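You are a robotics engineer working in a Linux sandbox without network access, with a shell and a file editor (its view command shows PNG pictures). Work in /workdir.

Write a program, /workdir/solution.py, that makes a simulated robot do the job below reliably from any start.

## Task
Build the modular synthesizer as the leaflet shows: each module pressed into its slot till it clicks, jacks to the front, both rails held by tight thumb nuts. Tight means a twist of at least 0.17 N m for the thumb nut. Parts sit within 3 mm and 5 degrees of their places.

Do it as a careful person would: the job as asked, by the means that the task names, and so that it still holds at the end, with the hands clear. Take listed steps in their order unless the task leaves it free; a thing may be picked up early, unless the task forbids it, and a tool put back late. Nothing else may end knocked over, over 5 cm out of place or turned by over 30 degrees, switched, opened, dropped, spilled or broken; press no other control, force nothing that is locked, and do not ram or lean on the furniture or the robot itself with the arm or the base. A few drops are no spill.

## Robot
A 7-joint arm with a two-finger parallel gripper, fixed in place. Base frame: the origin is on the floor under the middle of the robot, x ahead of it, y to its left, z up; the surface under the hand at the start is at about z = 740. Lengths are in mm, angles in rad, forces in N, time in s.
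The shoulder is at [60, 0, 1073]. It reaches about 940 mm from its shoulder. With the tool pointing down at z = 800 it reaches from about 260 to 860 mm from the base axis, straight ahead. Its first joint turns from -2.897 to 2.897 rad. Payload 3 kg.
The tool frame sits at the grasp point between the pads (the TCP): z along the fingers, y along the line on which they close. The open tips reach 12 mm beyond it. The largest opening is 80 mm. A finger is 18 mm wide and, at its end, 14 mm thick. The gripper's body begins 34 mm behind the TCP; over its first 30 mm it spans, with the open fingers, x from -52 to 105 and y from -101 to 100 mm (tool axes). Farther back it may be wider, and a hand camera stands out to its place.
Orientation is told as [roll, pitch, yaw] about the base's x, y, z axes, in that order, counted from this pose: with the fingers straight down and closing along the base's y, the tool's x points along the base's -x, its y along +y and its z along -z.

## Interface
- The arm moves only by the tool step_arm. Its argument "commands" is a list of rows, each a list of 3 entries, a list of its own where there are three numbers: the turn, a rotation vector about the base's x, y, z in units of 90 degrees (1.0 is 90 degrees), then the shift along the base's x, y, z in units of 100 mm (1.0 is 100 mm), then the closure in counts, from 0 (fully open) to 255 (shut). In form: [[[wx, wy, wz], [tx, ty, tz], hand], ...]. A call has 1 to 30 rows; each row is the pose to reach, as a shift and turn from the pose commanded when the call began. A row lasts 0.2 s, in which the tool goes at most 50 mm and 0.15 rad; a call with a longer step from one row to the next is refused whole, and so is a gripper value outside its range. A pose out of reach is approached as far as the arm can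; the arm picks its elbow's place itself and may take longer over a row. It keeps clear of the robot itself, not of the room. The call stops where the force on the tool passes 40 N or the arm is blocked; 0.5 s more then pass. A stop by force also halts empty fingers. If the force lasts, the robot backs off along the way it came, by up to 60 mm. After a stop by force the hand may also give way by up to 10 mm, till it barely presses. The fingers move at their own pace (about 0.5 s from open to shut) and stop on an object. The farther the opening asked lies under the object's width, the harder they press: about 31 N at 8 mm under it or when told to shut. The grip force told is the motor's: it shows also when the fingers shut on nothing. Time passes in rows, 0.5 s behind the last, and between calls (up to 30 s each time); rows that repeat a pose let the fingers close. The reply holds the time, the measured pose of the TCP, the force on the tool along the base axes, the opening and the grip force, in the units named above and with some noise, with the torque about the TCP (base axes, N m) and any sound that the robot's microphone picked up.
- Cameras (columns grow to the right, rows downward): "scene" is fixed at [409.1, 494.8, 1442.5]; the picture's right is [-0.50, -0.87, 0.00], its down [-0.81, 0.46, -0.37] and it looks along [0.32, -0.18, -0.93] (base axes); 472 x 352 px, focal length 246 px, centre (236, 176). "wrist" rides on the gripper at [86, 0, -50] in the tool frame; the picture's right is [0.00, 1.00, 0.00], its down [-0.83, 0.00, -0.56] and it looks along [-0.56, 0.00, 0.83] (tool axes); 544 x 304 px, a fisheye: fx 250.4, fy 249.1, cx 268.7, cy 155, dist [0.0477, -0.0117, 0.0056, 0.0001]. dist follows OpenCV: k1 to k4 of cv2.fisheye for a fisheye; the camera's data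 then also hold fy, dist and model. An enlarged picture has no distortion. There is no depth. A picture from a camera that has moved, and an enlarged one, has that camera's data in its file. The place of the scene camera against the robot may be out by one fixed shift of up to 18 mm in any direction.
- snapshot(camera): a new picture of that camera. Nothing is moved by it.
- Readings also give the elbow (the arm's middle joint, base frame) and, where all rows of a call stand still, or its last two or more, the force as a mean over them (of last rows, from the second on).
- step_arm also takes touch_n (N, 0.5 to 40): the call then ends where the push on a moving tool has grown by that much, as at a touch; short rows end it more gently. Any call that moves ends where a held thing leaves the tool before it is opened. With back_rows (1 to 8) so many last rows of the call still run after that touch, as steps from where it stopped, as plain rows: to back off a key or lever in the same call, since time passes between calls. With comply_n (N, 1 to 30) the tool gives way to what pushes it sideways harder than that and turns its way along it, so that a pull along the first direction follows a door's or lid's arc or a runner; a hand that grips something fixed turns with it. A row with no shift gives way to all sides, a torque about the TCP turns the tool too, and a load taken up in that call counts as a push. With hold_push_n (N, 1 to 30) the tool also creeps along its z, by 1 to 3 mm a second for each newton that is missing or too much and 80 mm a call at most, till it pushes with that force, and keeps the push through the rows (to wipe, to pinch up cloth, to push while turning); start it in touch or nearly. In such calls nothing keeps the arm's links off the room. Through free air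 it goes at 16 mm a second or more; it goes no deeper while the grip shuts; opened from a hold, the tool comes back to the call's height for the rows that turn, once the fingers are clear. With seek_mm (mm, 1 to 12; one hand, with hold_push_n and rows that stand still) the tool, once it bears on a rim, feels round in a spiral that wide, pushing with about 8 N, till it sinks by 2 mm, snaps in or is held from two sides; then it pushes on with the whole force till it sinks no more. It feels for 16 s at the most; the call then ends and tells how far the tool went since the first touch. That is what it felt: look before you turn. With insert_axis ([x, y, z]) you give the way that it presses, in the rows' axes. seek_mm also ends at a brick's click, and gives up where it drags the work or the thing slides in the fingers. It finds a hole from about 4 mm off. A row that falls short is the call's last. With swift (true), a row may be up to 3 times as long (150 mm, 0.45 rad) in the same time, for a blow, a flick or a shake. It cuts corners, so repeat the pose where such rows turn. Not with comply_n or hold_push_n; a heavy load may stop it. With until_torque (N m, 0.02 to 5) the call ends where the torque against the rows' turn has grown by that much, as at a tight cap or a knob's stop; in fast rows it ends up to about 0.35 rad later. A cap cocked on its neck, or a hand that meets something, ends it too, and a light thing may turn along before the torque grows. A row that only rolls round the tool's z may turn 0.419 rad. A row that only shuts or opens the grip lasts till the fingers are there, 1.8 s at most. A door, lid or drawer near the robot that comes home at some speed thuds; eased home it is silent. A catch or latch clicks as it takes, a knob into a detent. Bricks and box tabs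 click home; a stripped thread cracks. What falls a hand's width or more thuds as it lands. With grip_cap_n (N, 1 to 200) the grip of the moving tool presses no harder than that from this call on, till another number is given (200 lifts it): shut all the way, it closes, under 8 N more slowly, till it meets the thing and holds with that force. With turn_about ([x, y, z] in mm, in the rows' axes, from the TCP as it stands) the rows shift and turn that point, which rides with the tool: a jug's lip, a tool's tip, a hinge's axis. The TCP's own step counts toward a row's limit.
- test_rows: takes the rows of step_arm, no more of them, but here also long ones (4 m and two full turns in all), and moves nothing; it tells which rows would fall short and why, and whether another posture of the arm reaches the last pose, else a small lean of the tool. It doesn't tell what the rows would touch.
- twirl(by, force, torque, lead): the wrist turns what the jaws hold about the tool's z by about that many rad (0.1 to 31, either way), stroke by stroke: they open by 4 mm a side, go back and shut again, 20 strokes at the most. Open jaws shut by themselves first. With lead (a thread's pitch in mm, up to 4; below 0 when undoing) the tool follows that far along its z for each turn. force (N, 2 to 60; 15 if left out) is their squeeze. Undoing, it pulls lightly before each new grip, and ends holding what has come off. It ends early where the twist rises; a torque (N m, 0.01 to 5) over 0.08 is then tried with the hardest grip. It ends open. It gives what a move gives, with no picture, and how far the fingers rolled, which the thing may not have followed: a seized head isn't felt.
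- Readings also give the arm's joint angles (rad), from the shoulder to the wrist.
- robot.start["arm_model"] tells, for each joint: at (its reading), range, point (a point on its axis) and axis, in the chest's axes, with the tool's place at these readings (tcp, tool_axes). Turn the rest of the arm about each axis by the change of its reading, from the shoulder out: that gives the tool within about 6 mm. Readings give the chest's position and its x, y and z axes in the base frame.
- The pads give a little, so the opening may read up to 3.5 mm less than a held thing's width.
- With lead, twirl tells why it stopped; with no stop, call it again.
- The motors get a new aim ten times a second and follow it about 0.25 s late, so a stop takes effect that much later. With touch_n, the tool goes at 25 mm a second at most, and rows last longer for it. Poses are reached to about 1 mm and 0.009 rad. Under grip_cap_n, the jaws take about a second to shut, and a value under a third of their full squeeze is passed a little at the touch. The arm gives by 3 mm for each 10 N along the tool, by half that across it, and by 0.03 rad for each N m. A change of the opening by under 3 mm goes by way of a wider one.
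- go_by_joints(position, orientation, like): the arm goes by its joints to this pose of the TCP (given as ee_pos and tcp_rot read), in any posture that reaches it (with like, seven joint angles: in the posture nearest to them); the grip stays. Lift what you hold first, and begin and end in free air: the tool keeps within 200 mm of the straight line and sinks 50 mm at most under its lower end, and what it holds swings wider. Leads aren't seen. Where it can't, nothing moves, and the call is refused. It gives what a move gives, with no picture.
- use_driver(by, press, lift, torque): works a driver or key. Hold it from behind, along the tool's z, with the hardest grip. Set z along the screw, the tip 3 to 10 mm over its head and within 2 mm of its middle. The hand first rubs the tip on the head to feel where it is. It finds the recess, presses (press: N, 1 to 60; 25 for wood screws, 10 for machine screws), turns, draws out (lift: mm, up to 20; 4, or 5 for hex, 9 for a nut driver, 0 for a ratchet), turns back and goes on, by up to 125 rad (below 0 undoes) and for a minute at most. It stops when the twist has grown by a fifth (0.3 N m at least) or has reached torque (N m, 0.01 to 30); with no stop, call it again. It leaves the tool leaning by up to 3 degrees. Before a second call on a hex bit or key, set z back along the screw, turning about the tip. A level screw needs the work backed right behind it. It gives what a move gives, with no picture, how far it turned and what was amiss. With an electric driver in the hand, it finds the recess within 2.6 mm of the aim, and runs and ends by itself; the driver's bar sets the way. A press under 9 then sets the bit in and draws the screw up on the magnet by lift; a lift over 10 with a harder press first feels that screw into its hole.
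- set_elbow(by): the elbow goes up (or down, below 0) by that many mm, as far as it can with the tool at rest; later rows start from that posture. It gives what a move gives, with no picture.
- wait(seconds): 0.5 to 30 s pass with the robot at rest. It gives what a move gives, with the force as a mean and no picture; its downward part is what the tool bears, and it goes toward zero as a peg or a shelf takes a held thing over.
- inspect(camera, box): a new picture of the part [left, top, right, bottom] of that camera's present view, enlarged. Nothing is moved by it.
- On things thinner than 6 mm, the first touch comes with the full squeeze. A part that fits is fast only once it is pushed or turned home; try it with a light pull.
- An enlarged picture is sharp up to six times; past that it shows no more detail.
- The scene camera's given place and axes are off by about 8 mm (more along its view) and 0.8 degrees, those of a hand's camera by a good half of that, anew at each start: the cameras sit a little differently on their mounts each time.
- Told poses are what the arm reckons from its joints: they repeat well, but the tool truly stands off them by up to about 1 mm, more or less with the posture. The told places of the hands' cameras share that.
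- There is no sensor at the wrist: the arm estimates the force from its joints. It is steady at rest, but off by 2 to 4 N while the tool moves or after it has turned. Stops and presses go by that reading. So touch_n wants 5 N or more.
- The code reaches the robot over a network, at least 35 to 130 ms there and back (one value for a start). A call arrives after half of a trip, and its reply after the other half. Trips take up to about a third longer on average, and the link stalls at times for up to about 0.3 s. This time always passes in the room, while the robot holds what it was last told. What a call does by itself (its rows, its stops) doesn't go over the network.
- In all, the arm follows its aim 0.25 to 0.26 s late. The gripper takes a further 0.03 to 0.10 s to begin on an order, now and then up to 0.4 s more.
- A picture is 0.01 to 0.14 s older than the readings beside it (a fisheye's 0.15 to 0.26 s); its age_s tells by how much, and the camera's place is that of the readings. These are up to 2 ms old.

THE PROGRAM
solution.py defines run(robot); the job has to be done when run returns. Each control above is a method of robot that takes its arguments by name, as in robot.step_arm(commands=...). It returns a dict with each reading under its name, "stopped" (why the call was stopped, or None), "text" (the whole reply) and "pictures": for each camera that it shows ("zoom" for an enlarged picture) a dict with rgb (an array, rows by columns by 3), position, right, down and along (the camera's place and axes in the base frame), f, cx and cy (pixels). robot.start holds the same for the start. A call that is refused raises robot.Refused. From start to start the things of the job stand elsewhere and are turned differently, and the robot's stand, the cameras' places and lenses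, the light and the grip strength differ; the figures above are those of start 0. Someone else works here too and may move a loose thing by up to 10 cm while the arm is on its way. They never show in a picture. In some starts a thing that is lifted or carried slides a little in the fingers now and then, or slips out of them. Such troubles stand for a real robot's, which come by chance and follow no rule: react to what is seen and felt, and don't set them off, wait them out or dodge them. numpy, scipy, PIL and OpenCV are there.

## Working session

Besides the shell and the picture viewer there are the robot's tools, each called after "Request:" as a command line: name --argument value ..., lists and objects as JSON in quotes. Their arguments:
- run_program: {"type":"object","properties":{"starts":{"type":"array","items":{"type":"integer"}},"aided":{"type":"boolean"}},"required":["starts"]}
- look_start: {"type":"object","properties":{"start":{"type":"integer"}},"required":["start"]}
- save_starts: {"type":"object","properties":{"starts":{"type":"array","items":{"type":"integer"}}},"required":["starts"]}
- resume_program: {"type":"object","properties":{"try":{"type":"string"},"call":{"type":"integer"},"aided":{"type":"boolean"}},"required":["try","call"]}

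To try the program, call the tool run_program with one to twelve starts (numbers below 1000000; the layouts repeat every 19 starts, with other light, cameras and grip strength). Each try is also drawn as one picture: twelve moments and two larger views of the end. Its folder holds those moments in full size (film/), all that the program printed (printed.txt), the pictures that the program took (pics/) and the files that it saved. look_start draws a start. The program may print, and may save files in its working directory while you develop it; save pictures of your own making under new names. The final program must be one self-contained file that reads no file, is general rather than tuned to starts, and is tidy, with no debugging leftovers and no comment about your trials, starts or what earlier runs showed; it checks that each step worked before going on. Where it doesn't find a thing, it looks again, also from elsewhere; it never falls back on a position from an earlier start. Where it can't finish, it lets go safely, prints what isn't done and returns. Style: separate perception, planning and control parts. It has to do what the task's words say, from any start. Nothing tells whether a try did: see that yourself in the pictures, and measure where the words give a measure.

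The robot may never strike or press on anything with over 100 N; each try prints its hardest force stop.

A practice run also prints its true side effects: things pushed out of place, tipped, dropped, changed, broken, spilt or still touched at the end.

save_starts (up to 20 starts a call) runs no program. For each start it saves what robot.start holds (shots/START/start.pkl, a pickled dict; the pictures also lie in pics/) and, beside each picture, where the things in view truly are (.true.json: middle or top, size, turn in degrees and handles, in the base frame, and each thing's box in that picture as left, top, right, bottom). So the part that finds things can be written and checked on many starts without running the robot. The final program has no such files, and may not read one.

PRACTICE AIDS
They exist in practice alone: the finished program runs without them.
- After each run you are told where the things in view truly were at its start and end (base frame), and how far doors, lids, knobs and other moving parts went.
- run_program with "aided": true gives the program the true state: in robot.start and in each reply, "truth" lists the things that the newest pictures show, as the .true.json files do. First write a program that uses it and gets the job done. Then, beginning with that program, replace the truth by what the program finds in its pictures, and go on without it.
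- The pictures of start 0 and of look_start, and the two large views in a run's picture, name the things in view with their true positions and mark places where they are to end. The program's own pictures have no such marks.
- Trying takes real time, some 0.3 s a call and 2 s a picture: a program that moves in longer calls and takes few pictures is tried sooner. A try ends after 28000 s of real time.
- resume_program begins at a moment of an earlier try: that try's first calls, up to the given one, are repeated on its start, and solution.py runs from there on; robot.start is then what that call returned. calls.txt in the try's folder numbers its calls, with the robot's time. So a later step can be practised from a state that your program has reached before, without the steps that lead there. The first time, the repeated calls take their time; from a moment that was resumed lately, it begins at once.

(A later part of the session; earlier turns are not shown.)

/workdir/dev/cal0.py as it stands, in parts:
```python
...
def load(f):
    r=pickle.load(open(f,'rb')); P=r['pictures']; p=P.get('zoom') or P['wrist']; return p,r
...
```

```bash
cd /workdir && cat src/30_vision.py src/34_bench.py
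```

```text
# ======================================================================== perception

def sample(image, pixels):
    """The image's values at sub-pixel places."""
    flat = pixels.reshape(-1, 2).astype(np.float32)
    padded = np.resize(flat, (len(flat) // 1024 + 1, 1024, 2))
    values = cv2.remap(image, padded, None, cv2.INTER_LINEAR, borderMode=cv2.BORDER_REPLICATE)
    return values.reshape(-1, image.shape[2])[:len(flat)].reshape(*pixels.shape[:-1], image.shape[2])


class View:
    """A picture of the wrist camera, with the pose and opening of the hand that took it."""

    DIRECTIONS = 12

    def __init__(self, picture, tool, gap, mount):
        self.rgb = np.ascontiguousarray(picture["rgb"], np.uint8)
        self.size = np.array(self.rgb.shape[1::-1])
        self.focal = np.array([picture["f"], picture.get("fy", picture["f"])], float)
        self.centre = np.array([picture["cx"], picture["cy"]]) - 0.5
        self.fisheye = picture.get("dist")
        axes = np.c_[picture["right"], picture["down"], picture["along"]]
        self.told = pose(picture["position"], turn(turn_vector(axes)))
        self.tool, self.gap = tool, gap
        self.set_mount(mount)
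        shade = np.log(cv2.GaussianBlur(self.rgb.astype(np.float32), (0, 0), 0.7) + 20)
        self.slopes = [cv2.Scharr(shade, -1, *order) / 32 for order in ((1, 0), (0, 1))]
        self._nearness = None

    def set_mount(self, mount):
        self.frame = self.told @ mount
        self.eye = self.frame[:3, 3]

    def project(self, points):
        local = (points - self.eye) @ self.frame[:3, :3]
        flat = local[..., :2] / np.maximum(local[..., 2:], 1.0)
        if self.fisheye is not None:
            radius = np.maximum(length(flat), 1e-9)
            angle = np.arctan(radius)
            flat = flat * (angle * np.polyval([*self.fisheye[::-1], 1], angle ** 2) / radius)[..., None]
        return flat * self.focal + self.centre

    def local_rays(self, pixels):
        flat = (np.reshape(pixels, (-1, 2)) - self.centre) / self.focal
        if self.fisheye is not None and len(flat):
            flat = cv2.fisheye.undistortPoints(flat[None], np.eye(3), np.array(self.fisheye, float))[0]
        return unit(np.c_[flat, np.ones(len(flat))]).reshape(*np.shape(pixels)[:-1], 3)

    def at_height(self, pixels, z):
        """Where the pixels' rays meet the level z."""
        rays = self.local_rays(pixels) @ self.frame[:3, :3].T
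        return self.eye + rays * ((z - self.eye[2]) / np.minimum(rays[..., 2], -0.02))[..., None]

    def contains(self, pixels, border=3):
        return ((pixels > border) & (pixels < self.size - 1 - border)).all(-1)

    def sees(self, points, others=()):
        """Whether the points are in the picture, with no finger or other thing before them."""
        seen = self.contains(self.project(points))
        screens = [(finger_solids(self.gap), self.tool, 0.7)] + [(o.shape.solids, o.frame, -0.7) for o in others]
        for solids, frame, grow in screens:
            back = inverse(frame)
            seen[seen] = ~solids.hide(carry(back, points[seen]), carry(back, self.eye), grow)
        return seen

    def edges_across(self, pixels, normals, reach):
        """Offsets and qualities of the picture's edges along each normal."""
        steps = np.arange(-reach - 1, reach + 2.0)
        places = pixels[:, None] + steps[:, None] * normals[:, None]
        slope_x, slope_y = (sample(slope, places) for slope in self.slopes)
        nx, ny = normals[:, :1, None], normals[:, 1:, None]
        across, along = length(slope_x * nx + slope_y * ny), length(slope_y * nx - slope_x * ny)
        before, middle, after = across[:, :-2], across[:, 1:-1], across[:, 2:]
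        peak = (middle > before) & (middle >= after)
        offsets = steps[1:-1] + peak * 0.5 * (after - before) / np.maximum(2 * middle - before - after, 1e-6)
        contrast = np.maximum(middle - 1.5 * along[:, 1:-1] - 0.008, 0)
        return offsets, peak * contrast / (contrast + 0.04)

    def nearness(self):
        """For each edge direction, a half-size map of how near such an edge is."""
        if self._nearness is None:
            slope_x, slope_y = self.slopes
            thin = cv2.Canny(*((slope * 2000).astype(np.int16) for slope in self.slopes), 25, 60, L2gradient=True) > 0
            angle = 0.5 * np.arctan2(2 * (slope_x * slope_y).sum(2), (slope_x ** 2 - slope_y ** 2).sum(2))
            layers = []
            for index in range(self.DIRECTIONS):
                alike = thin & (abs(wrap(angle + np.pi / 2 - index * np.pi / self.DIRECTIONS, np.pi)) < 0.27)
                far = cv2.distanceTransform((~alike).astype(np.uint8), cv2.DIST_L2, 3)[::2, ::2]
                near = np.exp(-0.5 * (np.minimum(far, 50) / (self.focal[0] / 110)) ** 2).astype(np.float32)
                layers.append(near - 0.7 * cv2.GaussianBlur(near, (0, 0), 10))
            self._nearness = np.array(layers)
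        return self._nearness

    def edge_support(self, points, tangents):
        """How well picture edges back each edge sample; 0 outside the picture."""
        pixels = self.project(points)
        way = self.project(points + tangents) - pixels
        layer = np.rint(np.arctan2(way[..., 1], way[..., 0]) * self.DIRECTIONS / np.pi).astype(int) % self.DIRECTIONS
        cell = np.rint(np.clip(pixels, 0, self.size - 2) / 2).astype(int)
        inside = self.contains(pixels)
        return self.nearness()[layer, cell[..., 1], cell[..., 0]] * inside, inside

    def segments(self, shortest):
        """Straight edges of the picture, as pairs of pixels."""
        shade = np.log(self.rgb + np.float32(20)) * 97 - 290
        found = [np.zeros((0, 2, 2))]
        for channel in (0, 2):
            lines = cv2.createLineSegmentDetector().detect(shade[..., channel].clip(0, 255).astype(np.uint8))[0]
            if lines is not None:
                found.append(lines.reshape(-1, 2, 2))
        found = np.vstack(found)
        return found[length(found[:, 1] - found[:, 0]) > shortest * self.focal[0]]


ANY_WAY = (20, 20, 20, 0.3, 0.3, 0.3)
UPRIGHT = (20, 20, 20, 1e-5, 1e-5, 0.3)
LEVEL = (20, 20, 1.0, 1e-5, 1e-5, 0.3)
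NEARBY = (1, 1, 1, 1e-5, 1e-5, 0.01)


def edge_evidence(shape, frame, view, others, reach):
    """For each visible edge sample: its pixel shift per change of pose, and the picture edges near it."""
    samples = shape.outline(carry(inverse(frame), view.eye))
    points, tangents = carry(frame, samples[:, :3]), samples[:, 3:] @ frame[:3, :3].T
    seen = view.contains(view.project(points)) if others is None else view.sees(points, others)
    seen &= length(np.cross(unit(points - view.eye), tangents)) > 0.25
    points, pixels = points[seen], view.project(points[seen])
    normals = unit(view.project(points + 0.1 * tangents[seen]) - pixels)[:, ::-1] * [1, -1]
    gain = np.stack([((view.project(points + 0.1 * axis) - pixels) * normals).sum(1) * 10 for axis in (X, Y, Z)], 1)
    return (np.c_[gain, np.cross(points - frame[:3, 3], gain)], *view.edges_across(pixels, normals, reach))


def fit(shape, frame, views, others=(), freedom=ANY_WAY, spreads=(4, 2, 1), least_seen=0.45):
    """Pulls a pose onto the pictures' edges; gives it with the share of its outline that is matched.

    freedom tells how far the pose may plausibly move along and about the base axes."""
    start, stiffness = frame, np.diag(1 / np.square(freedom))
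    for spread in spreads:
        evidence = [edge_evidence(shape, frame, view, others, round(2.5 * spread + 1)) for view in views]
        gain, offsets, quality = (np.vstack(column) for column in zip(*evidence))
        if len(gain) < 12:
            return frame, 0.0
        drift = np.r_[frame[:3, 3] - start[:3, 3], turn_vector(frame[:3, :3] @ start[:3, :3].T)]
        change = np.zeros(6)
        for width in spread * np.geomspace(1, 0.55, 8):
            weight = quality ** 2 * np.exp(-0.5 * ((offsets - (gain @ change)[:, None]) / width) ** 2)
            weight /= (weight.sum(1, keepdims=True) + 0.15) * (4 + width ** 2)
            change = np.linalg.solve(gain.T * weight.sum(1) @ gain + stiffness,
                                     gain.T @ (weight * offsets).sum(1) - stiffness @ drift)
        frame = pose(frame[:3, 3] + change[:3], turn(change[3:]) @ frame[:3, :3])
    slack = 0.8 + 0.2 * length(gain[:, :3])[:, None]
    matched = (quality * np.exp(-0.5 * ((offsets - (gain @ change)[:, None]) / slack) ** 2)).max(1)
    return frame, matched.sum() / max(len(matched), least_seen * len(shape.edges))


FINDERS = {"rail": find_rails, "nut": find_nuts, **dict.fromkeys(LEAFLET_ORDER, find_modules)}


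def refit(thing, views, others, freedom=ANY_WAY, slack=0.0):
    """The thing's pose and match in new pictures, if it has shifted by up to slack on the level."""
    starts = [thing.frame]
    if slack:
        steps = np.arange(-slack, slack + 1, 2)
        starts += likeliest(thing.shape, np.array([shifted(thing.frame, s) for s in grid(steps, steps, [0])]), views, 2)
    fits = [fit(thing.shape, start, views, others, freedom) for start in starts]
    return Thing(thing.name, thing.shape, *max(fits, key=lambda result: result[1]))


def recognise(thing, views, others, heights):
    """The thing as close pictures show it, or None if they show no such thing there."""
    freedom = LEVEL if tilt(thing.frame) < 0.01 else ANY_WAY
    seen = refit(thing, views, others, freedom, 8)
    if thing.name in MODULES:
        turned = refit(Thing(thing.name, thing.shape, seen.frame @ HALF_TURN), views, others, freedom)
        note("turned", turned.match)  #DEV
        seen = max(seen, turned, key=lambda candidate: candidate.match)
    if thing.shape is NUT:
        seen = right_way_up(seen, views, others)
    seen = level_if_near(seen, views, others, heights)
    note("confirm", thing.name, seen.middle, diff(seen.frame, thing.frame), seen.match, error(seen))  #DEV
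    is_another = thing.name in MODULES and module_name(seen.frame, views, others) != thing.name
    return seen if seen.is_well_matched and not is_another else None


def is_still_there(thing, view, others):
    """Whether the part of the thing that a close picture shows is where it should be."""
    frame, match = fit(thing.shape, thing.frame, [view], others, (2, 2, 2, 0.02, 0.02, 0.02), (8, 4, 2), 0.02)
    note("still", diff(frame, thing.frame), match)  #DEV
    return match == 0 or match > POOR_MATCH and length(frame[:3, 3] - thing.frame[:3, 3]) < 5


def refit_in_seat(thing, views, others):
    """The thing as it lies in its seat; a rail may also show to have caught on top of a stud."""
    seated = refit(thing, views, others, NEARBY)
    rise = STUD_TOP - CHEEK_TOP
    snags = [pose(Z * rise / 2, turn(Y * end * rise / 2 / STUD_Y)) for end in SIDES] + [pose(Z * rise)]
    caught = [Thing(thing.name, RAIL, *fit(RAIL, thing.frame @ snag, views, others)) for snag in snags if thing.shape is RAIL]
    note("sits", thing.name, diff(seated.frame, thing.frame), seated.match, np.array([(c.match, c.middle[2] - thing.middle[2]) for c in caught]).ravel(), error(seated))  #DEV
    caught = [rail for rail in caught if rail.middle[2] > thing.middle[2] + rise / 3]
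    return max([seated, *caught], key=lambda candidate: candidate.match)


def refit_in_hand(thing, view):
    """The held thing's pose, allowing for a slide and a swing between the pads."""
    shape, steps = thing.shape, np.arange(-10, 10.1, 1.0)
    swings = turn(np.outer(np.arange(-0.48, 0.49, 0.03), Y))
    moves = np.array([pose(slide, swing) for swing in swings for slide in grid(steps, [0], steps)])
    starts = [thing.frame] + likeliest(shape, view.tool @ moves @ inverse(view.tool) @ thing.frame, [view], 2)
    fits = [fit(shape, start, [view], (), (3, 3, 3, 0.05, 0.05, 0.1), (6, 3, 1.5)) for start in starts]
    best = max(fits, key=lambda result: result[1])
    return Thing(thing.name, shape, *(best if best[1] > fits[0][1] + 0.03 else fits[0]))


class Bench:
    """What is known of the things on the table."""

    def __init__(self):
        self.case = self.case_home = self.leaflet = None
        self.loose, self.fitted, self.phantoms = [], [], []

    @property
    def floor(self):
        return self.case.frame[2, 3]

    def things(self, *without):
        if self.case is None:
            return []
        fixed = [Thing("board", BOARD, self.case.frame), self.case, self.leaflet]
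        return [thing for thing in fixed + self.fitted + self.loose if thing and thing not in without]

    def forget(self, thing):
        for group in (self.loose, self.fitted):
            if thing in group:
                group.remove(thing)

    def missing(self):
        return [name for name in KIT if sum(thing.name == name for thing in self.loose + self.fitted) < KIT[name]]

    def rest_heights(self, thing):
        lift = RAIL_THICKNESS / 2 if thing.shape is RAIL else 0
        return [self.floor + lift + z for z in (0, -BOARD_THICKNESS, RAIL_REST)]

    def is_plausible(self, thing):
        """Whether the thing rests on something without being inside anything, and has not proved false twice."""
        others, core = self.things(thing), carry(thing.frame, [thing.shape.core])
        refuted = sum(length(thing.middle - t.middle) < 8 and thing.frame[:, 2] @ t.frame[:, 2] > 0.9 for t in self.phantoms)
        return refuted < 2 and -3 < room_for(thing.skin(), others) < 4 and is_clear(core, others, 0.5)

    def in_sight(self, thing, view):
        points = carry(thing.frame, thing.shape.sketch[:, :3])
        return length(thing.middle - view.eye) < 400 and view.sees(points, self.things(thing)).mean() > 0.7

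    def move_case(self, frame):
        motion = frame @ inverse(self.case.frame)
        self.case.frame = frame
        for thing in self.fitted:
            thing.frame = motion @ thing.frame

    def track_case(self, views, *screens):
        """Follows the case's small shifts between its blocks."""
        if views:
            work, play = joined([self.case, *self.fitted]), (1, 1, 0.3, 1e-5, 1e-5, 0.004)
            frame, match = fit(work.shape, self.case_home, views, [*self.loose, *screens], play, least_seen=0.02)
            note("case", frame[:3, 3], diff(frame, self.case_home), match, error(Thing("module case", CASE, frame)))  #DEV
            if match > POOR_MATCH:
                self.move_case(frame)

    def locate_case(self, views):
        """Finds the case and what is in it anew; tells whether it is near where it was."""
        work = refit(joined([self.case, *self.fitted]), views, self.loose, LEVEL, 24)
        note("located", work.frame[:3, 3], diff(work.frame, self.case_home), work.match)  #DEV
        if work.match > POOR_MATCH:
            self.case_home = work.frame
            self.move_case(work.frame)
        return work.match > POOR_MATCH

    def add(self, thing):
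        """Takes a loose thing into the stock, which keeps the best matched up to the kit's number."""
        kin = sorted([thing, *(t for t in self.loose if t.name == thing.name)], key=lambda t: -t.match)
        wanted = KIT[thing.name] - sum(t.name == thing.name for t in self.fitted)
        self.loose = [t for t in self.loose if t not in kin] + kin[:wanted]

    def take_stock(self, views, fallen=False, also=()):
        """Forgets loose things that have left their places, and looks for the missing ones and those named in also."""
        for thing in list(self.loose):
            showing = [view for view in views if self.in_sight(thing, view)]
            if showing:
                seen = refit(thing, showing, self.things(thing), (3, 3, 1, 0.01, 0.01, 0.05))
                if not seen.is_well_matched or length(seen.middle - thing.middle) > 3:
                    note("gone", thing.name, thing.middle, seen.match, seen.middle)  #DEV
                    self.forget(thing)
        finders = [FINDERS[name] for name in (*self.missing(), *also)]
        for finder in (find_modules, find_rails, find_nuts):
            for thing in finder(views, self.floor, self.things(), fallen) if finder in finders else []:
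                note("found", thing.name, thing.middle, tilt(thing.frame), thing.match, self.is_plausible(thing))  #DEV
                if self.is_plausible(thing):
                    self.add(thing)
```

```bash
cd /workdir && cat src/32_search.py; cat dev/hooks.py; cat dev/drop.py
```

```text
def matched_rays(views):
    """Features seen in two views each: the views' numbers and the two rays in the camera's frame."""
    detector = cv2.SIFT_create(1500, contrastThreshold=0.02, enable_precise_upscale=True)
    features = {}
    for number, view in enumerate(views):
        keys, marks = detector.detectAndCompute(view.rgb, None)
        if len(keys) > 2:
            features[number] = view.local_rays([key.pt for key in keys]), np.sqrt(marks / marks.sum(1, keepdims=True))
    numbers, rays = [], []
    for first, second in itertools.combinations(features, 2):
        for best, next_best in cv2.BFMatcher().knnMatch(features[first][1], features[second][1], 2):
            if best.distance < 0.75 * next_best.distance:
                numbers.append((first, second))
                rays.append((features[first][0][best.queryIdx], features[second][0][best.trainIdx]))
    return np.array(numbers, int).reshape(-1, 2), np.reshape(rays, (-1, 2, 3))


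def pads_in_camera(views):
    """Where the point between the open pads lies in the camera's frame."""
    pads, shifts = pads_shape(np.mean([view.gap for view in views])), grid(*[np.arange(-12, 12.1, 1)] * 3)
    points, tangents = pads.edges[::2, :3] + shifts[:, None], pads.edges[::2, 3:]
    backing, inside = sum(np.mean(view.edge_support(carry(view.tool, points), tangents @ view.tool[:3, :3].T), 2)
                          for view in views)
    support = backing / (inside + 0.5) - 0.01 * length(shifts)
    trials = [[fit(pads, view.tool @ pose(shift), [view], None, (2, 2, 2, 1e-4, 1e-4, 1e-4), (2, 1)) for view in views]
              for shift in shifts[np.argsort(-support)[:25]]]
    best = max(trials, key=lambda fits: sum(match for _, match in fits))
    note("pads", np.mean([m for _, m in best]), np.unique(np.round([np.mean([m for _, m in t]) for t in trials], 1)))  #DEV
    return np.median([carry(inverse(view.frame), frame[:3, 3]) for view, (frame, _) in zip(views, best)], 0)


def calibrate(views):
    """Finds how the camera sits on its mount; gives that and the scene points that showed it."""
    numbers, rays = matched_rays(views)
    tools = np.array([view.tool for view in views])
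    in_tool = np.array([inverse(view.tool) @ view.told for view in views])
    tcp = np.mean([inverse(camera)[:3, 3] for camera in in_tool], 0)
    doubts = np.repeat([(5, 0.01)] + [(0.5, 0.001)] * len(views), 3, axis=1)

    def errors(guess):
        """The mount's error, then that of the arm's told pose in each view."""
        return np.array([pose(row[:3], turn(row[3:])) for row in guess.reshape(-1, 6) * doubts])

    def cross(guess):
        mount, *slips = errors(guess)
        cameras = (tools @ slips @ in_tool @ mount)[numbers]
        eyes, ways = cameras[..., :3, 3], (cameras[..., :3, :3] @ rays[..., None])[..., 0]
        normal, points = np.cross(ways[:, 0], ways[:, 1]), meeting_point(eyes, ways)
        depths = ((points[:, None] - eyes) * ways).sum(2)
        miss = ((eyes[:, 1] - eyes[:, 0]) * unit(normal)).sum(1) / length(depths) * 400
        return miss, points, (depths.min(1) > 120) & (depths.max(1) < 700) & (length(normal) > 0.12)

    def solve(guess, scale, pads=None):
        def residuals(trial):
            pinned = [] if pads is None else 10 * (carry(errors(trial)[0], pads) - tcp)
            miss = cross(trial)[0] / scale
            return np.r_[np.sign(miss) * scale * np.sqrt(np.log1p(miss ** 2)), trial, pinned]
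        guess = least_squares(residuals, guess, max_nfev=12).x
        for view in views:
            view.set_mount(errors(guess)[0])
        return guess

    guess = np.zeros(doubts.size)
    miss, _, sound = cross(guess)
    numbers, rays = numbers[sound & (abs(miss) < 14)], rays[sound & (abs(miss) < 14)]
    if len(numbers) < 40:
        return None, None
    guess = solve(guess, 2)
    for scale in (1, 0.6):
        guess = solve(guess, scale, pads_in_camera(views))
    miss, points, _ = cross(guess)
    return errors(guess)[0], points[abs(miss) < 1.5]


def find_leaflet(points, case):
    """The leaflet's page as a slab, from the scene points that stand up behind the case."""
    local = carry(inverse(case.frame), points)
    local = local[(local[:, 0] > 100) & (local[:, 0] < 400) & (local[:, 2] > 15)]
    terms, best = np.c_[np.ones(len(local)), local[:, 1:]], np.zeros(len(local), bool)
    picks = np.random.default_rng(0).integers(0, len(local), (200, 3)) if len(local) else []
    for three in picks:
        on_page = abs(terms @ np.linalg.lstsq(terms[three], local[three, 0])[0] - local[:, 0]) < 4
        best = max(best, on_page, key=np.sum)
    if best.sum() < 25:
        return None
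    foot, skew, lean = np.linalg.lstsq(terms[best], local[best, 0])[0]
    middle = np.mean(np.percentile(local[best, 1], (1, 99)))
    behind, across = unit(np.array([1, -skew, -lean])), unit(np.array([skew, 1, 0]))
    page = pose((foot + skew * middle, middle, 0), np.c_[behind, across, np.cross(behind, across)])
    return Thing("leaflet", LEAFLET, case.frame @ page)


def level_lines(views, z):
    """The pictures' straight edges, taken to lie at the height z."""
    return np.vstack([view.at_height(view.segments(0.06), z) for view in views])


def spatial_lines(views, floor):
    """The pictures' straight edges, each placed in space where the other pictures back it best."""
    heights = grid(*[floor + np.arange(-12, 140, 4)] * 2)
    shares = np.linspace(0.05, 0.95, 8)[:, None]
    found = [np.zeros((0, 2, 3))]
    for view in views:
        for segment in view.segments(0.09):
            ends = view.at_height(segment[None], heights)
            way = (ends[:, 1] - ends[:, 0])[:, None]
            points = ends[:, :1] + shares * way
            support = sum(other.edge_support(points, unit(way))[0].mean(1).clip(0) ** 2
                          for other in views if other is not view)
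            if support.max() > 0.5:
                found.append(ends[[(support + 0.05 * (heights[:, 0] == heights[:, 1])).argmax()]])
    return np.vstack(found)


def poses_along(shape, lines, rolls):
    """All poses that lay one of the shape's long edges on one of the lines."""
    half = shape.long_edges[0][0]
    spans = length(lines[:, 1] - lines[:, 0])
    lines = lines[(spans > 0.35 * half) & (spans < 2 * half + 15)]
    _, distinct = np.unique(np.rint(np.sort(lines, 1).reshape(-1, 6) / 6), axis=0, return_index=True)
    frames = [np.zeros((0, 4, 4))]
    for start, end in lines[distinct]:
        along = unit(end - start)
        across = unit(np.cross(Z, along))
        rotations = np.c_[along, across, np.cross(along, across)] @ turn(np.outer(rolls, X))
        slack = max(half - length(end - start) / 2, 0)
        slides = np.linspace(-slack, slack, int(slack / 2) + 1)
        anchors = np.array([(x, y, z) for _, y, z in shape.long_edges for x in slides])
        batch = np.tile(np.eye(4), (len(rotations), len(anchors), 1, 1))
        batch[..., :3, :3] = rotations[:, None]
        batch[..., :3, 3] = (start + end) / 2 - anchors @ rotations.transpose(0, 2, 1)
        frames.append(batch.reshape(-1, 4, 4))
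    return np.vstack(frames)


def likeliest(shape, frames, views, count):
    """The distinct poses whose sketch the pictures back best."""
    def support(frames, sketch):
        axes = frames[:, :3, :3].transpose(0, 2, 1).astype(np.float32)
        points, tangents = sketch[:, :3] @ axes + frames[:, None, :3, 3], sketch[:, 3:] @ axes
        backing, inside = np.sum([np.mean(view.edge_support(points, tangents), 2) for view in views], 0)
        return backing / (inside + 0.5)

    if not len(frames):
        return []
    for sketch, kept in ((shape.sketch[::3], 20000), (shape.sketch, 4000)):
        scores = np.concatenate([support(batch, sketch) for batch in np.array_split(frames, len(frames) // 5000 + 1)])
        frames = frames[np.argsort(-scores)[:kept]]
    chosen = []
    while len(frames) and len(chosen) < count:
        chosen.append(frames[0])
        alike = (length(frames[:, :3, 3] - frames[0, :3, 3]) < 9) & (frames[:, :3, 2] @ frames[0, :3, 2] > 0.9)
        frames = frames[~alike]
    return chosen


def distinct(things, apart):
    """The best matched of the things, with none nearer to another than apart."""
    kept = []
    for thing in sorted(things, key=lambda t: -t.match):
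        if all(length(thing.middle - other.middle) > apart for other in kept):
            kept.append(thing)
    return kept


def colour_at(points, views, others=()):
    """The logarithm of the middle colour that the views show at the points."""
    colours = np.vstack([sample(view.rgb, view.project(points))[view.sees(points, others)] for view in views])
    return np.log(np.median(colours, 0) + 8.0) if len(colours) else np.full(3, np.nan)


def find_case(view):
    """The empty case in a first, uncalibrated picture, its front toward the robot."""
    found = []
    for error in (-10, 0, 10):
        lines = level_lines([view], TABLE_HEIGHT + BOARD_THICKNESS + CHEEK_TOP + error)
        lines = lines[length(lines[:, 0] - view.eye) < 700]
        for frame in likeliest(CASE, poses_along(CASE, lines, [0]), [view], 4):
            frame = frame @ HALF_TURN if frame[:2, 0] @ frame[:2, 3] < 0 else frame
            found.append(Thing("case", CASE, *fit(CASE, frame, [view], (), (20, 20, 10, 1e-5, 1e-5, 0.3))))
    whole = [case for case in found if view.sees(carry(case.frame, CASE.sketch[:, :3])).mean() > 0.6]
    return max(whole, key=lambda case: case.match, default=None)


PANEL_HUES = {"oscillator": (1.0, -0.06), "filter": (0.17, -0.99), "envelope": (-0.6, 0.8), "delay": (-0.83, -0.55)}


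def module_name(frame, views, others):
    """Which module it is, by the colours of its panel and knob; None if they fit no module."""
    if abs(frame[2, 1]) > 0.6 and not shows_green_flank(frame[None], views)[0]:
        return None
    others = [*others, Thing("module", ANY_MODULE, frame)]
    on_panel = grid((-62, -56, -28, -22, 22, 27, 45, 62), (-15, -8, 0, 8, 15), (PANEL_TOP, PANEL_TOP - 2.2))
    on_knob = grid((-7, -4, -1), (-5, 0, 5), [KNOB_TOP]) if tilt(frame) < TUMBLED else ring(0, 0, 10, KNOB_TOP - 4, 24)[:, :3]
    panel, knob = (colour_at(carry(frame, spots), views, others) for spots in (on_panel, on_knob))
    hue, knob_lighter = panel[::2] - panel[1], knob.mean() - panel.mean()
    if tilt(frame) > TUMBLED:
        body = colour_at(carry(frame, grid((-45, 0, 45), (-16.3, 0, 16.3), (0, 4))), views, others)
        hue -= np.nan_to_num(body[::2] - body[1])
        knob_lighter = np.nan_to_num(knob_lighter, nan=np.sign(body.mean() - panel.mean() - 0.5))
    if knob_lighter > 0.3 and length(hue) < 0.4:
        return "noise"
    if length(hue) > 0.18:
        return max(PANEL_HUES, key=lambda name: hue @ PANEL_HUES[name])
    return "output" if knob_lighter < -0.3 else None


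def is_brass(colours):
    red, green, blue = np.moveaxis(colours, -1, 0)
    return ((red + green) / 2 - blue > 0.3) & (red - green > -0.3) & (red - green < 0.45) & (green - blue > red - green)


def shows_green_flank(frames, views):
    """For each pose of a module, whether the pictures show the green circuit board on one of its flanks."""
    spots = (frames[:, :3] @ grid((-30, 0, 30), (16.3, -16.3), [21], [1]).T).transpose(0, 2, 1).astype(np.float32)
    votes = np.zeros(spots.shape[:2])
    for view in views:
        red, green, blue = np.log(cv2.blur(view.rgb, (5, 5)) + 8.0).T
        pixels = view.project(spots)
        cells = np.clip(pixels, 0, view.size - 1).astype(int)
        votes += ((green - red > 0.15) & (green > blue))[cells[..., 0], cells[..., 1]] & view.contains(pixels)
    return votes.reshape(-1, 3, 2).sum(1).max(1) > len(views)


def level_if_near(thing, views, others, heights):
    """The thing fitted again as lying flat, if it nearly does so at one of the heights."""
    frame = thing.frame
    most_tilt, allowance = (0.5, 0.2) if thing.shape is RAIL else (0.1, 0.05)
    if tilt(frame) > most_tilt or min(abs(frame[2, 3] - z) for z in heights) > 4:
        return thing
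    z = min(heights, key=lambda z: abs(frame[2, 3] - z))
    flat = pose([*frame[:2, 3], z], turn(Z * heading(frame)))
    flat = Thing(thing.name, thing.shape, *fit(thing.shape, flat, views, others, LEVEL, (2, 1)))
    return flat if flat.match > thing.match - allowance else thing


def clear_of(frames, shape, others):
    """The poses whose core is not inside another thing."""
    cores = frames[:, :3] @ [*shape.core, 1]
    free = np.ones(len(frames), bool)
    for other in others:
        local = carry(inverse(other.frame), cores)
        near = ((local > other.shape.solids.low - 2) & (local < other.shape.solids.high + 2)).all(1)
        free[near] &= other.shape.solids.distance(local[near]) > 2
    return frames[free]


def find_modules(views, floor, others, fallen=False):
    """Modules that stand on the board; with fallen, those in any attitude."""
    lines = spatial_lines(views, floor) if fallen else level_lines(views, floor + PANEL_TOP)
    frames = poses_along(ANY_MODULE, lines, np.radians(np.arange(-60, 61, 10)) if fallen else [0])
    starts = likeliest(ANY_MODULE, clear_of(np.vstack([frames, frames @ HALF_TURN]), ANY_MODULE, others), views, 24)
    if fallen:
        frames = poses_along(TUMBLED_MODULE, lines, np.radians(np.arange(60, 301, 10)))
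        starts += likeliest(TUMBLED_MODULE, clear_of(frames[shows_green_flank(frames, views)], ANY_MODULE, others), views, 16)
    found = []
    for frame in starts:
        fits = [fit(ANY_MODULE, way, views, others, ANY_WAY if fallen else LEVEL) for way in (frame, frame @ HALF_TURN)]
        frame, match = max(fits, key=lambda result: result[1])
        name = module_name(frame, views, others) if match > GOOD_MATCH - 0.05 else None
        if name:
            found += [Thing(name, MODULES[name], *fit(MODULES[name], way, views, others, ANY_WAY, (2, 1)))
                      for way in (frame, frame @ HALF_TURN)]
    return [level_if_near(module, views, others, [floor]) for module in distinct(found, 28) if module.match > GOOD_MATCH]


def find_rails(views, floor, others, fallen=False):
    """Rails that lie on their rests; with fallen, those in any attitude."""
    lines = spatial_lines(views, floor) if fallen else level_lines(views, floor + RAIL_REST + RAIL_THICKNESS)
    frames = poses_along(RAIL, lines, np.radians(np.arange(-90, 91, 22.5)) if fallen else [0])
    found = []
    for frame in likeliest(RAIL, clear_of(frames, RAIL, others), views, 30):
        found.append(Thing("rail", RAIL, *fit(RAIL, frame, views, others, ANY_WAY if fallen else LEVEL)))
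    if fallen:
        found += [Thing("rail", RAIL, *fit(RAIL, rail.frame @ pose(rotation=turn(X * roll)), views, others))
                  for rail in distinct(found, 10)[:6] for roll in np.radians((45, 90, 135))]
    rails = []
    for rail in distinct(found, 10):
        if rail.frame[2, 2] < 0:
            rail.frame = rail.frame @ pose(rotation=turn(X * np.pi))
        alone = all(length(carry(inverse(other.frame), rail.middle) / (280, 12, 12)) > 1 for other in rails)
        ends_match = fit(RAIL_ENDS, rail.frame, views, others, NEARBY, (1,))[1]
        if alone and rail.match > GOOD_MATCH + 0.05 and ends_match > POOR_MATCH - 0.1:
            rails.append(rail)
    return [level_if_near(rail, views, others, [floor + RAIL_REST + RAIL_THICKNESS / 2]) for rail in rails]


def right_way_up(nut, views, others):
    """A flat nut lies upside down if, taken as upright, it is sunk in its support and a collar shows on top."""
    flip = pose(Z * (NUT_HEIGHT + 4), turn(X * np.pi))
    if tilt(nut.frame @ flip) < TUMBLED:
        nut = Thing("nut", NUT, *fit(NUT, nut.frame @ flip, views, others))
    collar = fit(NUT_COLLAR, nut.frame @ flip, views, others, np.multiply(NEARBY, 0.3), (2, 1), 0.2)[1]
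    if len(views) > 1 and tilt(nut.frame) < TUMBLED and collar - 0.05 * room_for(nut.skin(), others, 0) > 0.25:
        return Thing("nut", NUT, nut.frame @ flip, nut.match)
    return nut


def shows_brass(nut, views, others):
    """Whether enough of the nut is in view, and is brass."""
    points = carry(nut.frame, np.vstack([ring(0, 0, 9, z, 12)[:, :3] for z in (6, 11)]))
    colours = np.vstack([sample(view.rgb, view.project(points))[view.sees(points, others)] for view in views])
    return len(colours) > 0.38 * len(points) * len(views) and is_brass(np.log(colours + 8.0)).mean() > 0.55


def find_nuts(views, floor, others, fallen=False):
    """Nuts that lie flat on the board; with fallen, those at any height and in any attitude."""
    heights = floor + (np.arange(-4, 90, 3) if fallen else np.array([NUT_HEIGHT - 1]))
    masks = [is_brass(np.log(cv2.blur(view.rgb, (5, 5)) + 8.0)).astype(np.float32) for view in views]
    masks = [cv2.blur(mask, (15, 15))[..., None] for mask in masks]
    spots = np.vstack([view.at_height(np.argwhere(mask[::3, ::3, 0] > 0.45)[:, None, ::-1] * 3.0, heights).reshape(-1, 3)
                       for view, mask in zip(views, masks)])
    votes = np.array([(sample(mask, view.project(spots))[:, 0] > 0.35) & view.contains(view.project(spots))
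                      & (length(spots - view.eye) < 450) for view, mask in zip(views, masks)])
    spots = spots[votes.sum(0) > fallen]
    spots = spots[np.unique(np.rint(spots / 2.5) @ (1e8, 1e4, 1), return_index=True)[1]]
    leans = [turn(Z * way) @ X * lean for way, lean in grid(np.arange(12) * np.pi / 6, (0.5, 1, 1.57)) if fallen]
    found = []
    for rotation in turn([0 * X, *leans]):
        frames = np.tile(pose(rotation=rotation), (len(spots), 1, 1))
        frames[:, :3, 3] = spots - rotation[:, 2] * (NUT_HEIGHT - 1)
        for frame in likeliest(NUT, clear_of(frames, NUT, others), views, 12 if rotation[2, 2] == 1 else 3):
            nut = Thing("nut", NUT, *fit(NUT, frame, views, others, ANY_WAY if fallen else LEVEL))
            is_likely = nut.is_well_matched if tilt(nut.frame) > TUMBLED else nut.match > GOOD_MATCH + 0.1
            if is_likely and (not fallen or shows_brass(nut, views, others)):
                found.append(nut)
    nuts = [right_way_up(nut, views, others) for nut in distinct(found, 18)]
    return [level_if_near(nut, views, others, [floor, floor - BOARD_THICKNESS]) for nut in nuts]


# ---- development hooks
import pickle,os,time
np.set_printoptions(suppress=True,precision=2,linewidth=200)
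_S=dict(calls=0,truth=[],t=0)
def diff(a,b): return np.r_[a[:3,3]-b[:3,3],np.degrees(turn_vector(a[:3,:3]@b[:3,:3].T))]
def note(*a):
    with open('log.txt','a') as f: print(_S['calls'],'t%.0f'%_S['t'],*[round(float(x),2) if isinstance(x,(float,np.floating)) else x for x in a],file=f)
def logged(r):
    _S['t']=r['time_s']
    extra=[l for l in r['text'].split('\n') if l.split(':')[0] not in('time_s','ee_pos','tcp_rot','contact_force','ft_torque','finger_gap','grasp_force','joint angles','elbow','chest position','chest axes','pictures','mean force',"joints allow a turn about the tool's z of")]
    note('   .',r['ee_pos'],r['tcp_rot'],'F',r.get('mean force',r['contact_force']),'Tz',r['ft_torque'][2],'g',r['finger_gap'],r['grasp_force'],*extra)
def _true(t):
    key={'nut':'thumb','rail':'clamp'}.get(t.name,t.name)
    return min([x for x in _S['truth'] if x['name'].startswith(key)],key=lambda x:length(t.middle-x['centre']),default=None)
def error(t):
    x=_true(t)
    return '' if x is None else f"| err {t.middle-x['centre']} yaw {x['yaw']} tilt {x['tilt']}"
def keep(picture,arm):
    p=dict(picture); p.pop('rgb')
    pickle.dump(dict(pic=p,tool=arm.tool,gap=arm.gap,mount=arm.mount,truth=_S['truth'],state=_state(_S['A'])),open('v%03d.pkl'%_S['calls'],'wb'))
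def probe(arm,nut):
    if _S['truth'] and os.path.exists('/workdir/dev/PROBE') or _S['truth'] and PROBE:
        arm.robot.snapshot(camera='wrist'); note('probe',error(nut))
class spy:
    def __init__(s,r): s.r=r; s.start=r.start; s.Refused=r.Refused
    def __getattr__(s,n):
        def f(**k):
            _S['calls']+=1; _S['n']=_S.get('n',0)+1; assert _S['n']<LIMIT,'call limit'; r=getattr(s.r,n)(**k)
            if r.get('pictures'): _S['truth']=r.get('truth',[])
            if n=='test_rows' and 'short' in r['text']: note('   unreachable',r['text'][:150])
            return r
        return f
def _state(A):
    b=A.bench; L=lambda ts:[(t.name,t.frame.round(5).tolist(),float(t.match)) for t in ts if t]
    return dict(mount=A.arm.mount.round(6).tolist(),case=L([b.case]),leaflet=L([b.leaflet]),loose=L(b.loose),fitted=L(b.fitted),left=_S.get('left'),last=None if A.lost_at is None else list(map(float,A.lost_at)))
def bench_from(st):
    b=Bench(); SH=dict(MODULES,rail=RAIL,nut=NUT,case=CASE,leaflet=LEAFLET); L=lambda k:[Thing(n,SH[n],np.array(f),m) for n,f,m in st[k]]
    b.case=(L('case')+[None])[0]; b.case_home=b.case and b.case.frame; b.leaflet=(L('leaflet')+[None])[0]; b.loose=L('loose'); b.fitted=L('fitted'); return b
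def checkpoint(A,steps):
    _S['left']=len(steps)
    if STOP_AT and len(steps)<=STOP_AT: steps.clear()
def resume(A,steps):
    _S['A']=A; _S['left']=len(steps)
    if STATE:
        A.bench=bench_from(STATE); A.laid_out=list(A.bench.loose); A.arm.mount=np.array(STATE['mount']); A.lost_at=STATE['last'] and np.array(STATE['last']); _S['left']=STATE['left']
        if LOST: A.lost_at=A.arm.tool[:3,3]
        if LEFT: STATE['left']=_S['left']=LEFT
        return steps[len(steps)-STATE['left']:]
    return steps

# drops parts on purpose, to practise the recovery
DROP=dict(module=0.45,rail=0.7,nut=0.6); QUICK=True
_rng=np.random.default_rng(); _go=Handler.go; _dropped=[]
def _go_drop(self,goal,load=None):
    arm=self.arm
    if load is not None and length(goal[:2,3]-arm.aim[:2,3])>60 and _dropped.count(_S['left'])<1:
        _dropped.append(_S['left'])
        if _rng.random()<DROP.get(self.held.name,DROP['module']):
            wp=route(arm.aim,goal,arm.gap,self.bench.things(),load)
            legs=[(a,b) for a,b in zip([arm.aim]+wp,wp) if not np.allclose(a,b)]
            tools=[t for a,b in legs for t in between(a,b,25)+[b]]
            k=min(int(_rng.integers(5,12)),len(tools)-1); tools=(tools+tools[-1:]*2)[:k+2]
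            rows=arm.rows_to(tools)
            for r in rows[k:]: r[2]=round(255*(1-(arm.gap+10)/80))
            arm.step(rows,tools[-1]); arm.set_fingers(0)
            arm.look(wide=True); key={'nut':'thumb','rail':'clamp'}.get(self.held.name,self.held.name)
            x=min([t for t in _S['truth'] if t['name'].startswith(key) and not any(length(o.middle-t['centre'])<6 for o in self.bench.loose+self.bench.fitted)],key=lambda t:length(t['centre']-arm.tool[:3,3]),default=None)
            msg=f"DROP {self.held.name} call {_S['calls']} row {k} -> "+('?' if x is None else f"{carry(inverse(self.bench.case.frame),x['centre']).round()} yaw {x['yaw']} tilt {x['tilt']}")
            print(msg); note(msg)
            raise Setback("dropped")
    return _go(self,goal,load)
Handler.go=_go_drop
if QUICK: Assembler.tighten=lambda self,nut:None
```

```bash
cd /workdir; cat dev/ed.py dev/lg.sh dev/env.py; ls runs | tail -30; nproc
```

```text
def sub(p,*pairs):
    p='/workdir/src/'+p; s=open(p).read()
    for a,b in zip(pairs[::2],pairs[1::2]):
        assert s.count(a)==1,(s.count(a),a)
        s=s.replace(a,b)
    open(p,'w').write(s)
#!/bin/bash
# lg.sh run pattern nlines [all]
f=/workdir/runs/$1/log.txt
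if [ -n "$4" ]; then cat $f; else grep -v '^[0-9]* t[0-9]*    \.' $f; fi | grep -v ' turned 0' | awk "/$2/{f=1} f" | sed 's/the force on the tool changed by as much as was asked.*/TOUCH/; s/  */ /g; s/the commanded pose.*//' | cut -c1-${W:-170} | head -$3
import glob
for f in sorted(glob.glob('/workdir/src/*.py'))+['/workdir/dev/common.py']: exec(compile(open(f).read(),f,'exec'))
REF=pickle.load(open('/workdir/dev/refined.pkl','rb'))[1]
025_start110
025_start97
025_start98
026_start110
027_start111
027_start112
027_start113
027_start114
027_start115
027_start116
028_start111
029_start100
029_start101
029_start102
029_start97
029_start98
029_start99
030_start99
031_start102
032_start98
033_start97
034_start106
035_start106
036_start106
037_start106
038_start1001
038_start1002
038_start1003
038_start1004
039_start1003
2
```

```bash
cd /workdir && cat runs/038_start1001/printed.txt | head -60; awk '$1>=300 && $1<=345' runs/038_start1001/log.txt | sed 's/  */ /g' | cut -c1-260 | head -80
```

```text
DROP envelope call 121 row 7 -> [ -5. 217.  18.] yaw -98.0 tilt 86
envelope module: dropped
DROP delay call 218 row 10 -> [  35. -176.   57.] yaw -128.0 tilt 49
delay module: dropped
DROP output call 287 row 7 -> [ -10. -210.   18.] yaw -91.0 tilt 86
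output module: dropped
output module: the arm fell short of its aim
DROP nut call 855 row 11 -> [-38. 160.   9.] yaw 36.0 tilt 29
front left nut: dropped
DROP nut call 970 row 5 -> [  19. -224.    7.] yaw -90.0 tilt 0
front right nut: dropped
final check: the rail is not seen in its place
final check: the rail is not seen in its place
final check: the rail is not seen in its place
The synthesizer is built.
301 t426 . [575.9, 81.1, 978.4] [-0.002, -0.049, -0.311] F [-2.0, -0.5, 0.7] Tz -0.11 g 79.9 0.0
304 t429 . [629.9, 79.9, 985.8] [-0.005, 0.146, -1.409] F [-2.9, -1.3, 2.4] Tz 0.02 g 79.9 0.0
305 t429 found output [623.37 -48.71 771.29] 1.54 0.67 True
305 t429 found noise [648.49 63.68 805.96] 2.95 0.47 False
307 t460 . [635.4, -48.0, 885.1] [-0.001, 0.103, -0.009] F [-0.4, -0.7, 0.3] Tz -0.22 g 79.9 0.1
310 t463 . [622.9, -48.5, 885.6] [-0.003, -0.002, 0.89] F [1.5, 1.4, -1.2] Tz -0.26 g 79.9 0.1
313 t467 . [624.1, -48.7, 886.0] [-0.003, 0.0, -0.909] F [-1.8, -0.3, 2.6] Tz 0.03 g 79.9 0.2
316 t470 . [678.0, -48.4, 870.9] [-0.007, 0.501, -0.009] F [1.0, -1.1, 2.0] Tz -0.15 g 79.9 0.2
317 t470 turned 0.6
317 t470 confirm output [622.6 -49.01 771.82] [-0.77 -0.35 -0.42 -1.72 -0.08 -0. ] 0.66 | err [ 0.6 -0.01 -0.18] yaw -91.0 tilt 86
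318 t470 take output [622.17 -81.17 773.76 -1.58 0.71 -0.01] 26.0 1.23
319 t478 . [678.1, -48.5, 871.2] [-0.007, 0.499, -0.01] F [0.78, -1.47, 1.8] Tz -0.21 g 25.9 0.0
320 t482 . [622.3, -101.1, 796.7] [-0.009, 0.71, -1.597] F [-2.0, -3.0, 6.6] Tz 0.12 g 25.9 0.0
321 t482 still [ 1.39 -1.5 2.04 0.31 -0.19 -0.16] 0.67
322 t485 . [622.1, -80.8, 773.9] [-0.009, 0.71, -1.595] F [1.0, -1.0, -1.3] Tz 0.19 g 25.9 0.1
323 t486 . [622.1, -81.1, 774.0] [-0.007, 0.708, -1.596] F [1.05, -1.29, -0.97] Tz 0.1 g 19.2 42.2
324 t487 . [622.5, -80.8, 783.4] [-0.009, 0.708, -1.596] F [-0.3, -0.7, -1.7] Tz -0.24 g 19.2 41.8
325 t492 . [533.5, 289.4, 876.4] [0.365, -0.566, -0.417] F [-4.1, 4.0, -8.1] Tz -0.67 g 19.2 41.5
326 t494 . [512.6, 376.1, 832.5] [0.01, -0.798, -0.019] F [-3.1, 5.2, -9.2] Tz -0.86 g 19.2 42.2
327 t494 held output [-0.61 -0.34 -1.08 -0.26 0.75 0.91] 0.51 | err [ 0.5 0.13 -1.44] yaw 0.0 tilt 0
328 t497 . [512.6, 375.6, 817.9] [0.012, -0.814, -0.032] F [-0.9, 0.8, -1.1] Tz 0.15 g 19.2 42.4 stopped in row 5: the force on the tool changed by as much as was asked; the commanded pose now lies on the row's line, as far along as the tool got
329 t498 . [512.7, 375.6, 817.9] [0.012, -0.814, -0.032] F [-1.23, 0.73, -1.16] Tz 0.22 g 27.1 0.1
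330 t499 . [493.6, 376.0, 836.0] [0.012, -0.814, -0.032] F [-1.1, 0.7, 0.2] Tz 0.17 g 27.1 0.1
331 t500 . [493.7, 376.3, 863.8] [0.012, -0.814, -0.032] F [-2.0, -1.7, 0.2] Tz 0.27 g 27.1 0.1
332 t502 . [493.8, 376.1, 863.7] [0.011, -0.814, -0.032] F [-1.85, -1.96, 0.08] Tz 0.25 g 79.9 0.0
333 t502 unreachable would fall short: row 1, 2 (row 1: joint 5, 6 at its end (1 is at the shoulder); short by 6.0 mm and 0.105 rad; another posture of the arm reaches the
334 t502 unreachable would fall short: row 1, 2 (row 1: joint 5, 6 at its end (1 is at the shoulder); short by 10.0 mm and 0.105 rad; another posture of the arm reaches th
335 t502 unreachable would fall short: row 1, 2 (row 1: joint 5, 6 at its end (1 is at the shoulder); short by 15.0 mm and 0.122 rad; another posture of the arm reaches th
336 t502 unreachable would fall short: row 1 (row 1: joint 5, 6 at its end (1 is at the shoulder); short by 21.0 mm and 0.401 rad; another posture of the arm reaches the l
337 t502 unreachable would fall short: row 1 (row 1: joint 5, 6 at its end (1 is at the shoulder); short by 39.0 mm and 0.419 rad; another posture of the arm reaches the l
338 t502 unreachable would fall short: row 1 (row 1: joint 5, 6 at its end (1 is at the shoulder); short by 62.0 mm and 0.436 rad; another posture of the arm reaches the l
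339 t502 unreachable would fall short: row 1 (row 1: joint 5, 6 at its end (1 is at the shoulder); short by 14.0 mm and 0.244 rad; another posture of the arm reaches the l
340 t502 unreachable would fall short: row 1 (row 1: joint 5, 6 at its end (1 is at the shoulder); short by 30.0 mm and 0.262 rad; another posture of the arm reaches the l
341 t502 unreachable would fall short: row 1 (row 1: joint 5, 6 at its end (1 is at the shoulder); short by 51.0 mm and 0.279 rad; another posture of the arm reaches the l
343 t504 . [469.3, 374.9, 888.3] [0.005, -0.424, -0.005] F [1.4, -2.0, 2.5] Tz 0.22 g 79.9 0.1
343 t504 RESYNC [ 0.48 -1.36 -2.74 0.26 -1.38 -0.17]
344 t505 . [468.4, 374.4, 889.5] [0.017, -0.412, 0.0] F [1.9, -1.8, 3.2] Tz 0.15 g 79.9 0.0
```

```bash
cd /workdir && python3 - <<'E'
import pickle,numpy as np
np.set_printoptions(suppress=True,precision=3,linewidth=200)
import glob
f=sorted(glob.glob('shots/*/start.pkl'))[0]
s=pickle.load(open(f,'rb'))
print(s.keys())
print(s['arm_model'])
print(s['text'])
E
cat dev/common.py
```

```text
dict_keys(['stopped', 'text', 'time_s', 'ee_pos', 'tcp_rot', 'contact_force', 'ft_torque', 'finger_gap', 'grasp_force', 'joint angles', 'elbow', 'chest position', 'chest axes', 'pictures', 'arm_model'])
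{'at': [1.12033, -0.2344, -0.11484, 2.31692, -0.02985, 1.05732, 1.02259], 'range': [[-2.86234, 2.86234], [-1.72788, 1.72788], [-2.86234, 2.86234], [0.10472, 3.03687], [-2.86234, 2.86234], [-0.57596, 3.12414], [-3.64774, 2.07694]], 'point': [[60.0, 0.0, 0.0], [60.0, 0.0, 0.0], [28.0, -66.1, 307.4], [71.3, 1.6, 326.4], [268.6, 320.5, 209.8], [268.6, 320.5, 209.8], [314.4, 395.7, 102.8]], 'axis': [[0.0, 0.0, 1.0], [-0.9002, 0.4355, 0.0], [-0.1012, -0.2091, 0.9726], [-0.8457, 0.5329, 0.0266], [0.4534, 0.744, -0.4908], [-0.8537, 0.5207, 0.0007], [-0.0003, 0.0008, -1.0]], 'slides': [False, False, False, False, False, False, False], 'tcp': [314.3, 395.8, 2.8], 'tool_axes': [[-1.0, -0.0006, 0.0003], [-0.0006, 1.0, 0.0008], [-0.0003, 0.0008, -1.0]]}
time_s: 0.0
ee_pos: [314.4, 395.8, 1075.9]
tcp_rot: [0.0, 0.0, 0.0]
contact_force: [0.0, 0.0, 0.0]
ft_torque: [0.0, 0.0, 0.0]
finger_gap: 80.0
grasp_force: 0.0
joint angles: [1.121, -0.234, -0.115, 2.318, -0.03, 1.058, 1.023]
elbow: [71.0, 2.1, 1399.0]
chest position: [-0.1, 0.0, 1073.1]
chest axes: [[1.0, 0.0, 0.0], [0.0, 1.0, 0.0], [0.0, 0.0, 1.0]]
import pickle,glob,sys,time,os
np.set_printoptions(suppress=True,precision=2,linewidth=170)
def toolof(r): return pose(r['ee_pos'],Rotation.from_euler('xyz',r['tcp_rot']).as_matrix()@np.diag([-1.,1,-1]))
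def loadview(f,mount=np.eye(4)):
    r=pickle.load(open(f,'rb')); P=r['pictures']; p=P.get('zoom') or P['wrist']; q=r.get('pose',r)
    v=View(p,toolof(q),min(q['finger_gap'],80),mount); v.truth=r.get('truth',[]); v.name=f.split('start')[-1][:-4]; v.pic=p; return v
def draw(view,items,sc=2,others=()):
    im=cv2.resize((255*(view.rgb[...,::-1]/255.)**.7).astype(np.uint8),None,fx=sc,fy=sc,interpolation=cv2.INTER_CUBIC)
    for it in items:
        shape,frame=it[:2]
        P=carry(frame,shape.outline(carry(inverse(frame),view.eye))[:,:3])
        if len(it)<3: P=P[view.sees(P,others)]
        for u in (view.project(P)+.5)*sc-.5:
            if abs(u).max()<5000: cv2.circle(im,tuple(np.rint(u*8).astype(int)),6,(0,255,0),-1,cv2.LINE_8,3)
    im=im[::-1,::-1].copy(); cv2.putText(im,getattr(view,'name',''),(2,12),0,.45,(0,255,255)); return im
def montage(ims,cols,out='/tmp/a.png'):
    H=max(i.shape[0] for i in ims);W=max(i.shape[1] for i in ims)
    M=np.zeros(((len(ims)+cols-1)//cols*H,cols*W,3),np.uint8)
    for k,i in enumerate(ims): M[k//cols*H:k//cols*H+i.shape[0],k%cols*W:k%cols*W+i.shape[1]]=i
    cv2.imwrite(out,M)
def trueframe(t):
    c=np.array(t['centre'],float); n=t['name']
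    if 'rail' in n: return pose(c,turn(Z*np.radians(t['yaw'])))
    return pose([c[0],c[1],t['foot_top_z'][0]],turn(Z*np.radians(t['yaw']+90)))
def diff(a,b): return np.r_[a[:3,3]-b[:3,3],np.degrees(turn_vector(a[:3,:3]@b[:3,:3].T))]
_h=open('/workdir/dev/hooks.py').read(); exec(_h[_h.index('def bench_from'):_h.index('def checkpoint')])
def note(*a):
    if VERBOSE: print(*[round(float(x),2) if isinstance(x,(float,np.floating)) else x for x in a])
VERBOSE=True
def error(t): return ''
def lv(run,n):
    d=pickle.load(open(f'/workdir/runs/{run}/v{n:03d}.pkl','rb')); p=dict(d['pic'])
    vs=sorted(int(os.path.basename(x)[1:-4]) for x in glob.glob(f'/workdir/runs/{run}/v*.pkl')); ps=sorted(glob.glob(f'/workdir/runs/{run}/pics/*.png'),key=lambda x:int(os.path.basename(x).split('_')[0])); f=ps[len(ps)-len(vs)+vs.index(n)]; p['rgb']=cv2.imread(f)[...,::-1]
    v=View(p,d['tool'],d['gap'],d['mount']); v.truth=d['truth']; v.name=f'{run[4:]}:{n}'; v.state=d['state']; v.bench=bench_from(d['state']); return v
def calls(run,pat):
    import re
    return [int(l.split()[0]) for l in open(f'/workdir/runs/{run}/log.txt') if re.search(pat,l)]
def lf(run,n,camera,gap=80,mount=np.eye(4)):
    import json
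    f=glob.glob(f'/workdir/runs/{run}/pics/{n:03d}_[zw]*.json')[0]; p=json.load(open(f)); p['rgb']=cv2.imread(f[:-4]+'png')[...,::-1]
    v=View(p,np.eye(4),gap,mount); v.tool=v.told@inverse(camera); v.name=f'{run[4:]}:{n}'; return v
def allv(R): return sorted(int(os.path.basename(x)[1:-4]) for x in glob.glob(f'/workdir/runs/{R}/v*.pkl'))
def crop(v,items,c,h=50,sc=3):
    x,y=((v.size-v.project(np.array(c,float)))*sc).astype(int); im=draw(v,items,sc); h*=sc; return im[max(y-h,0):y+h,max(x-h,0):x+h]
```

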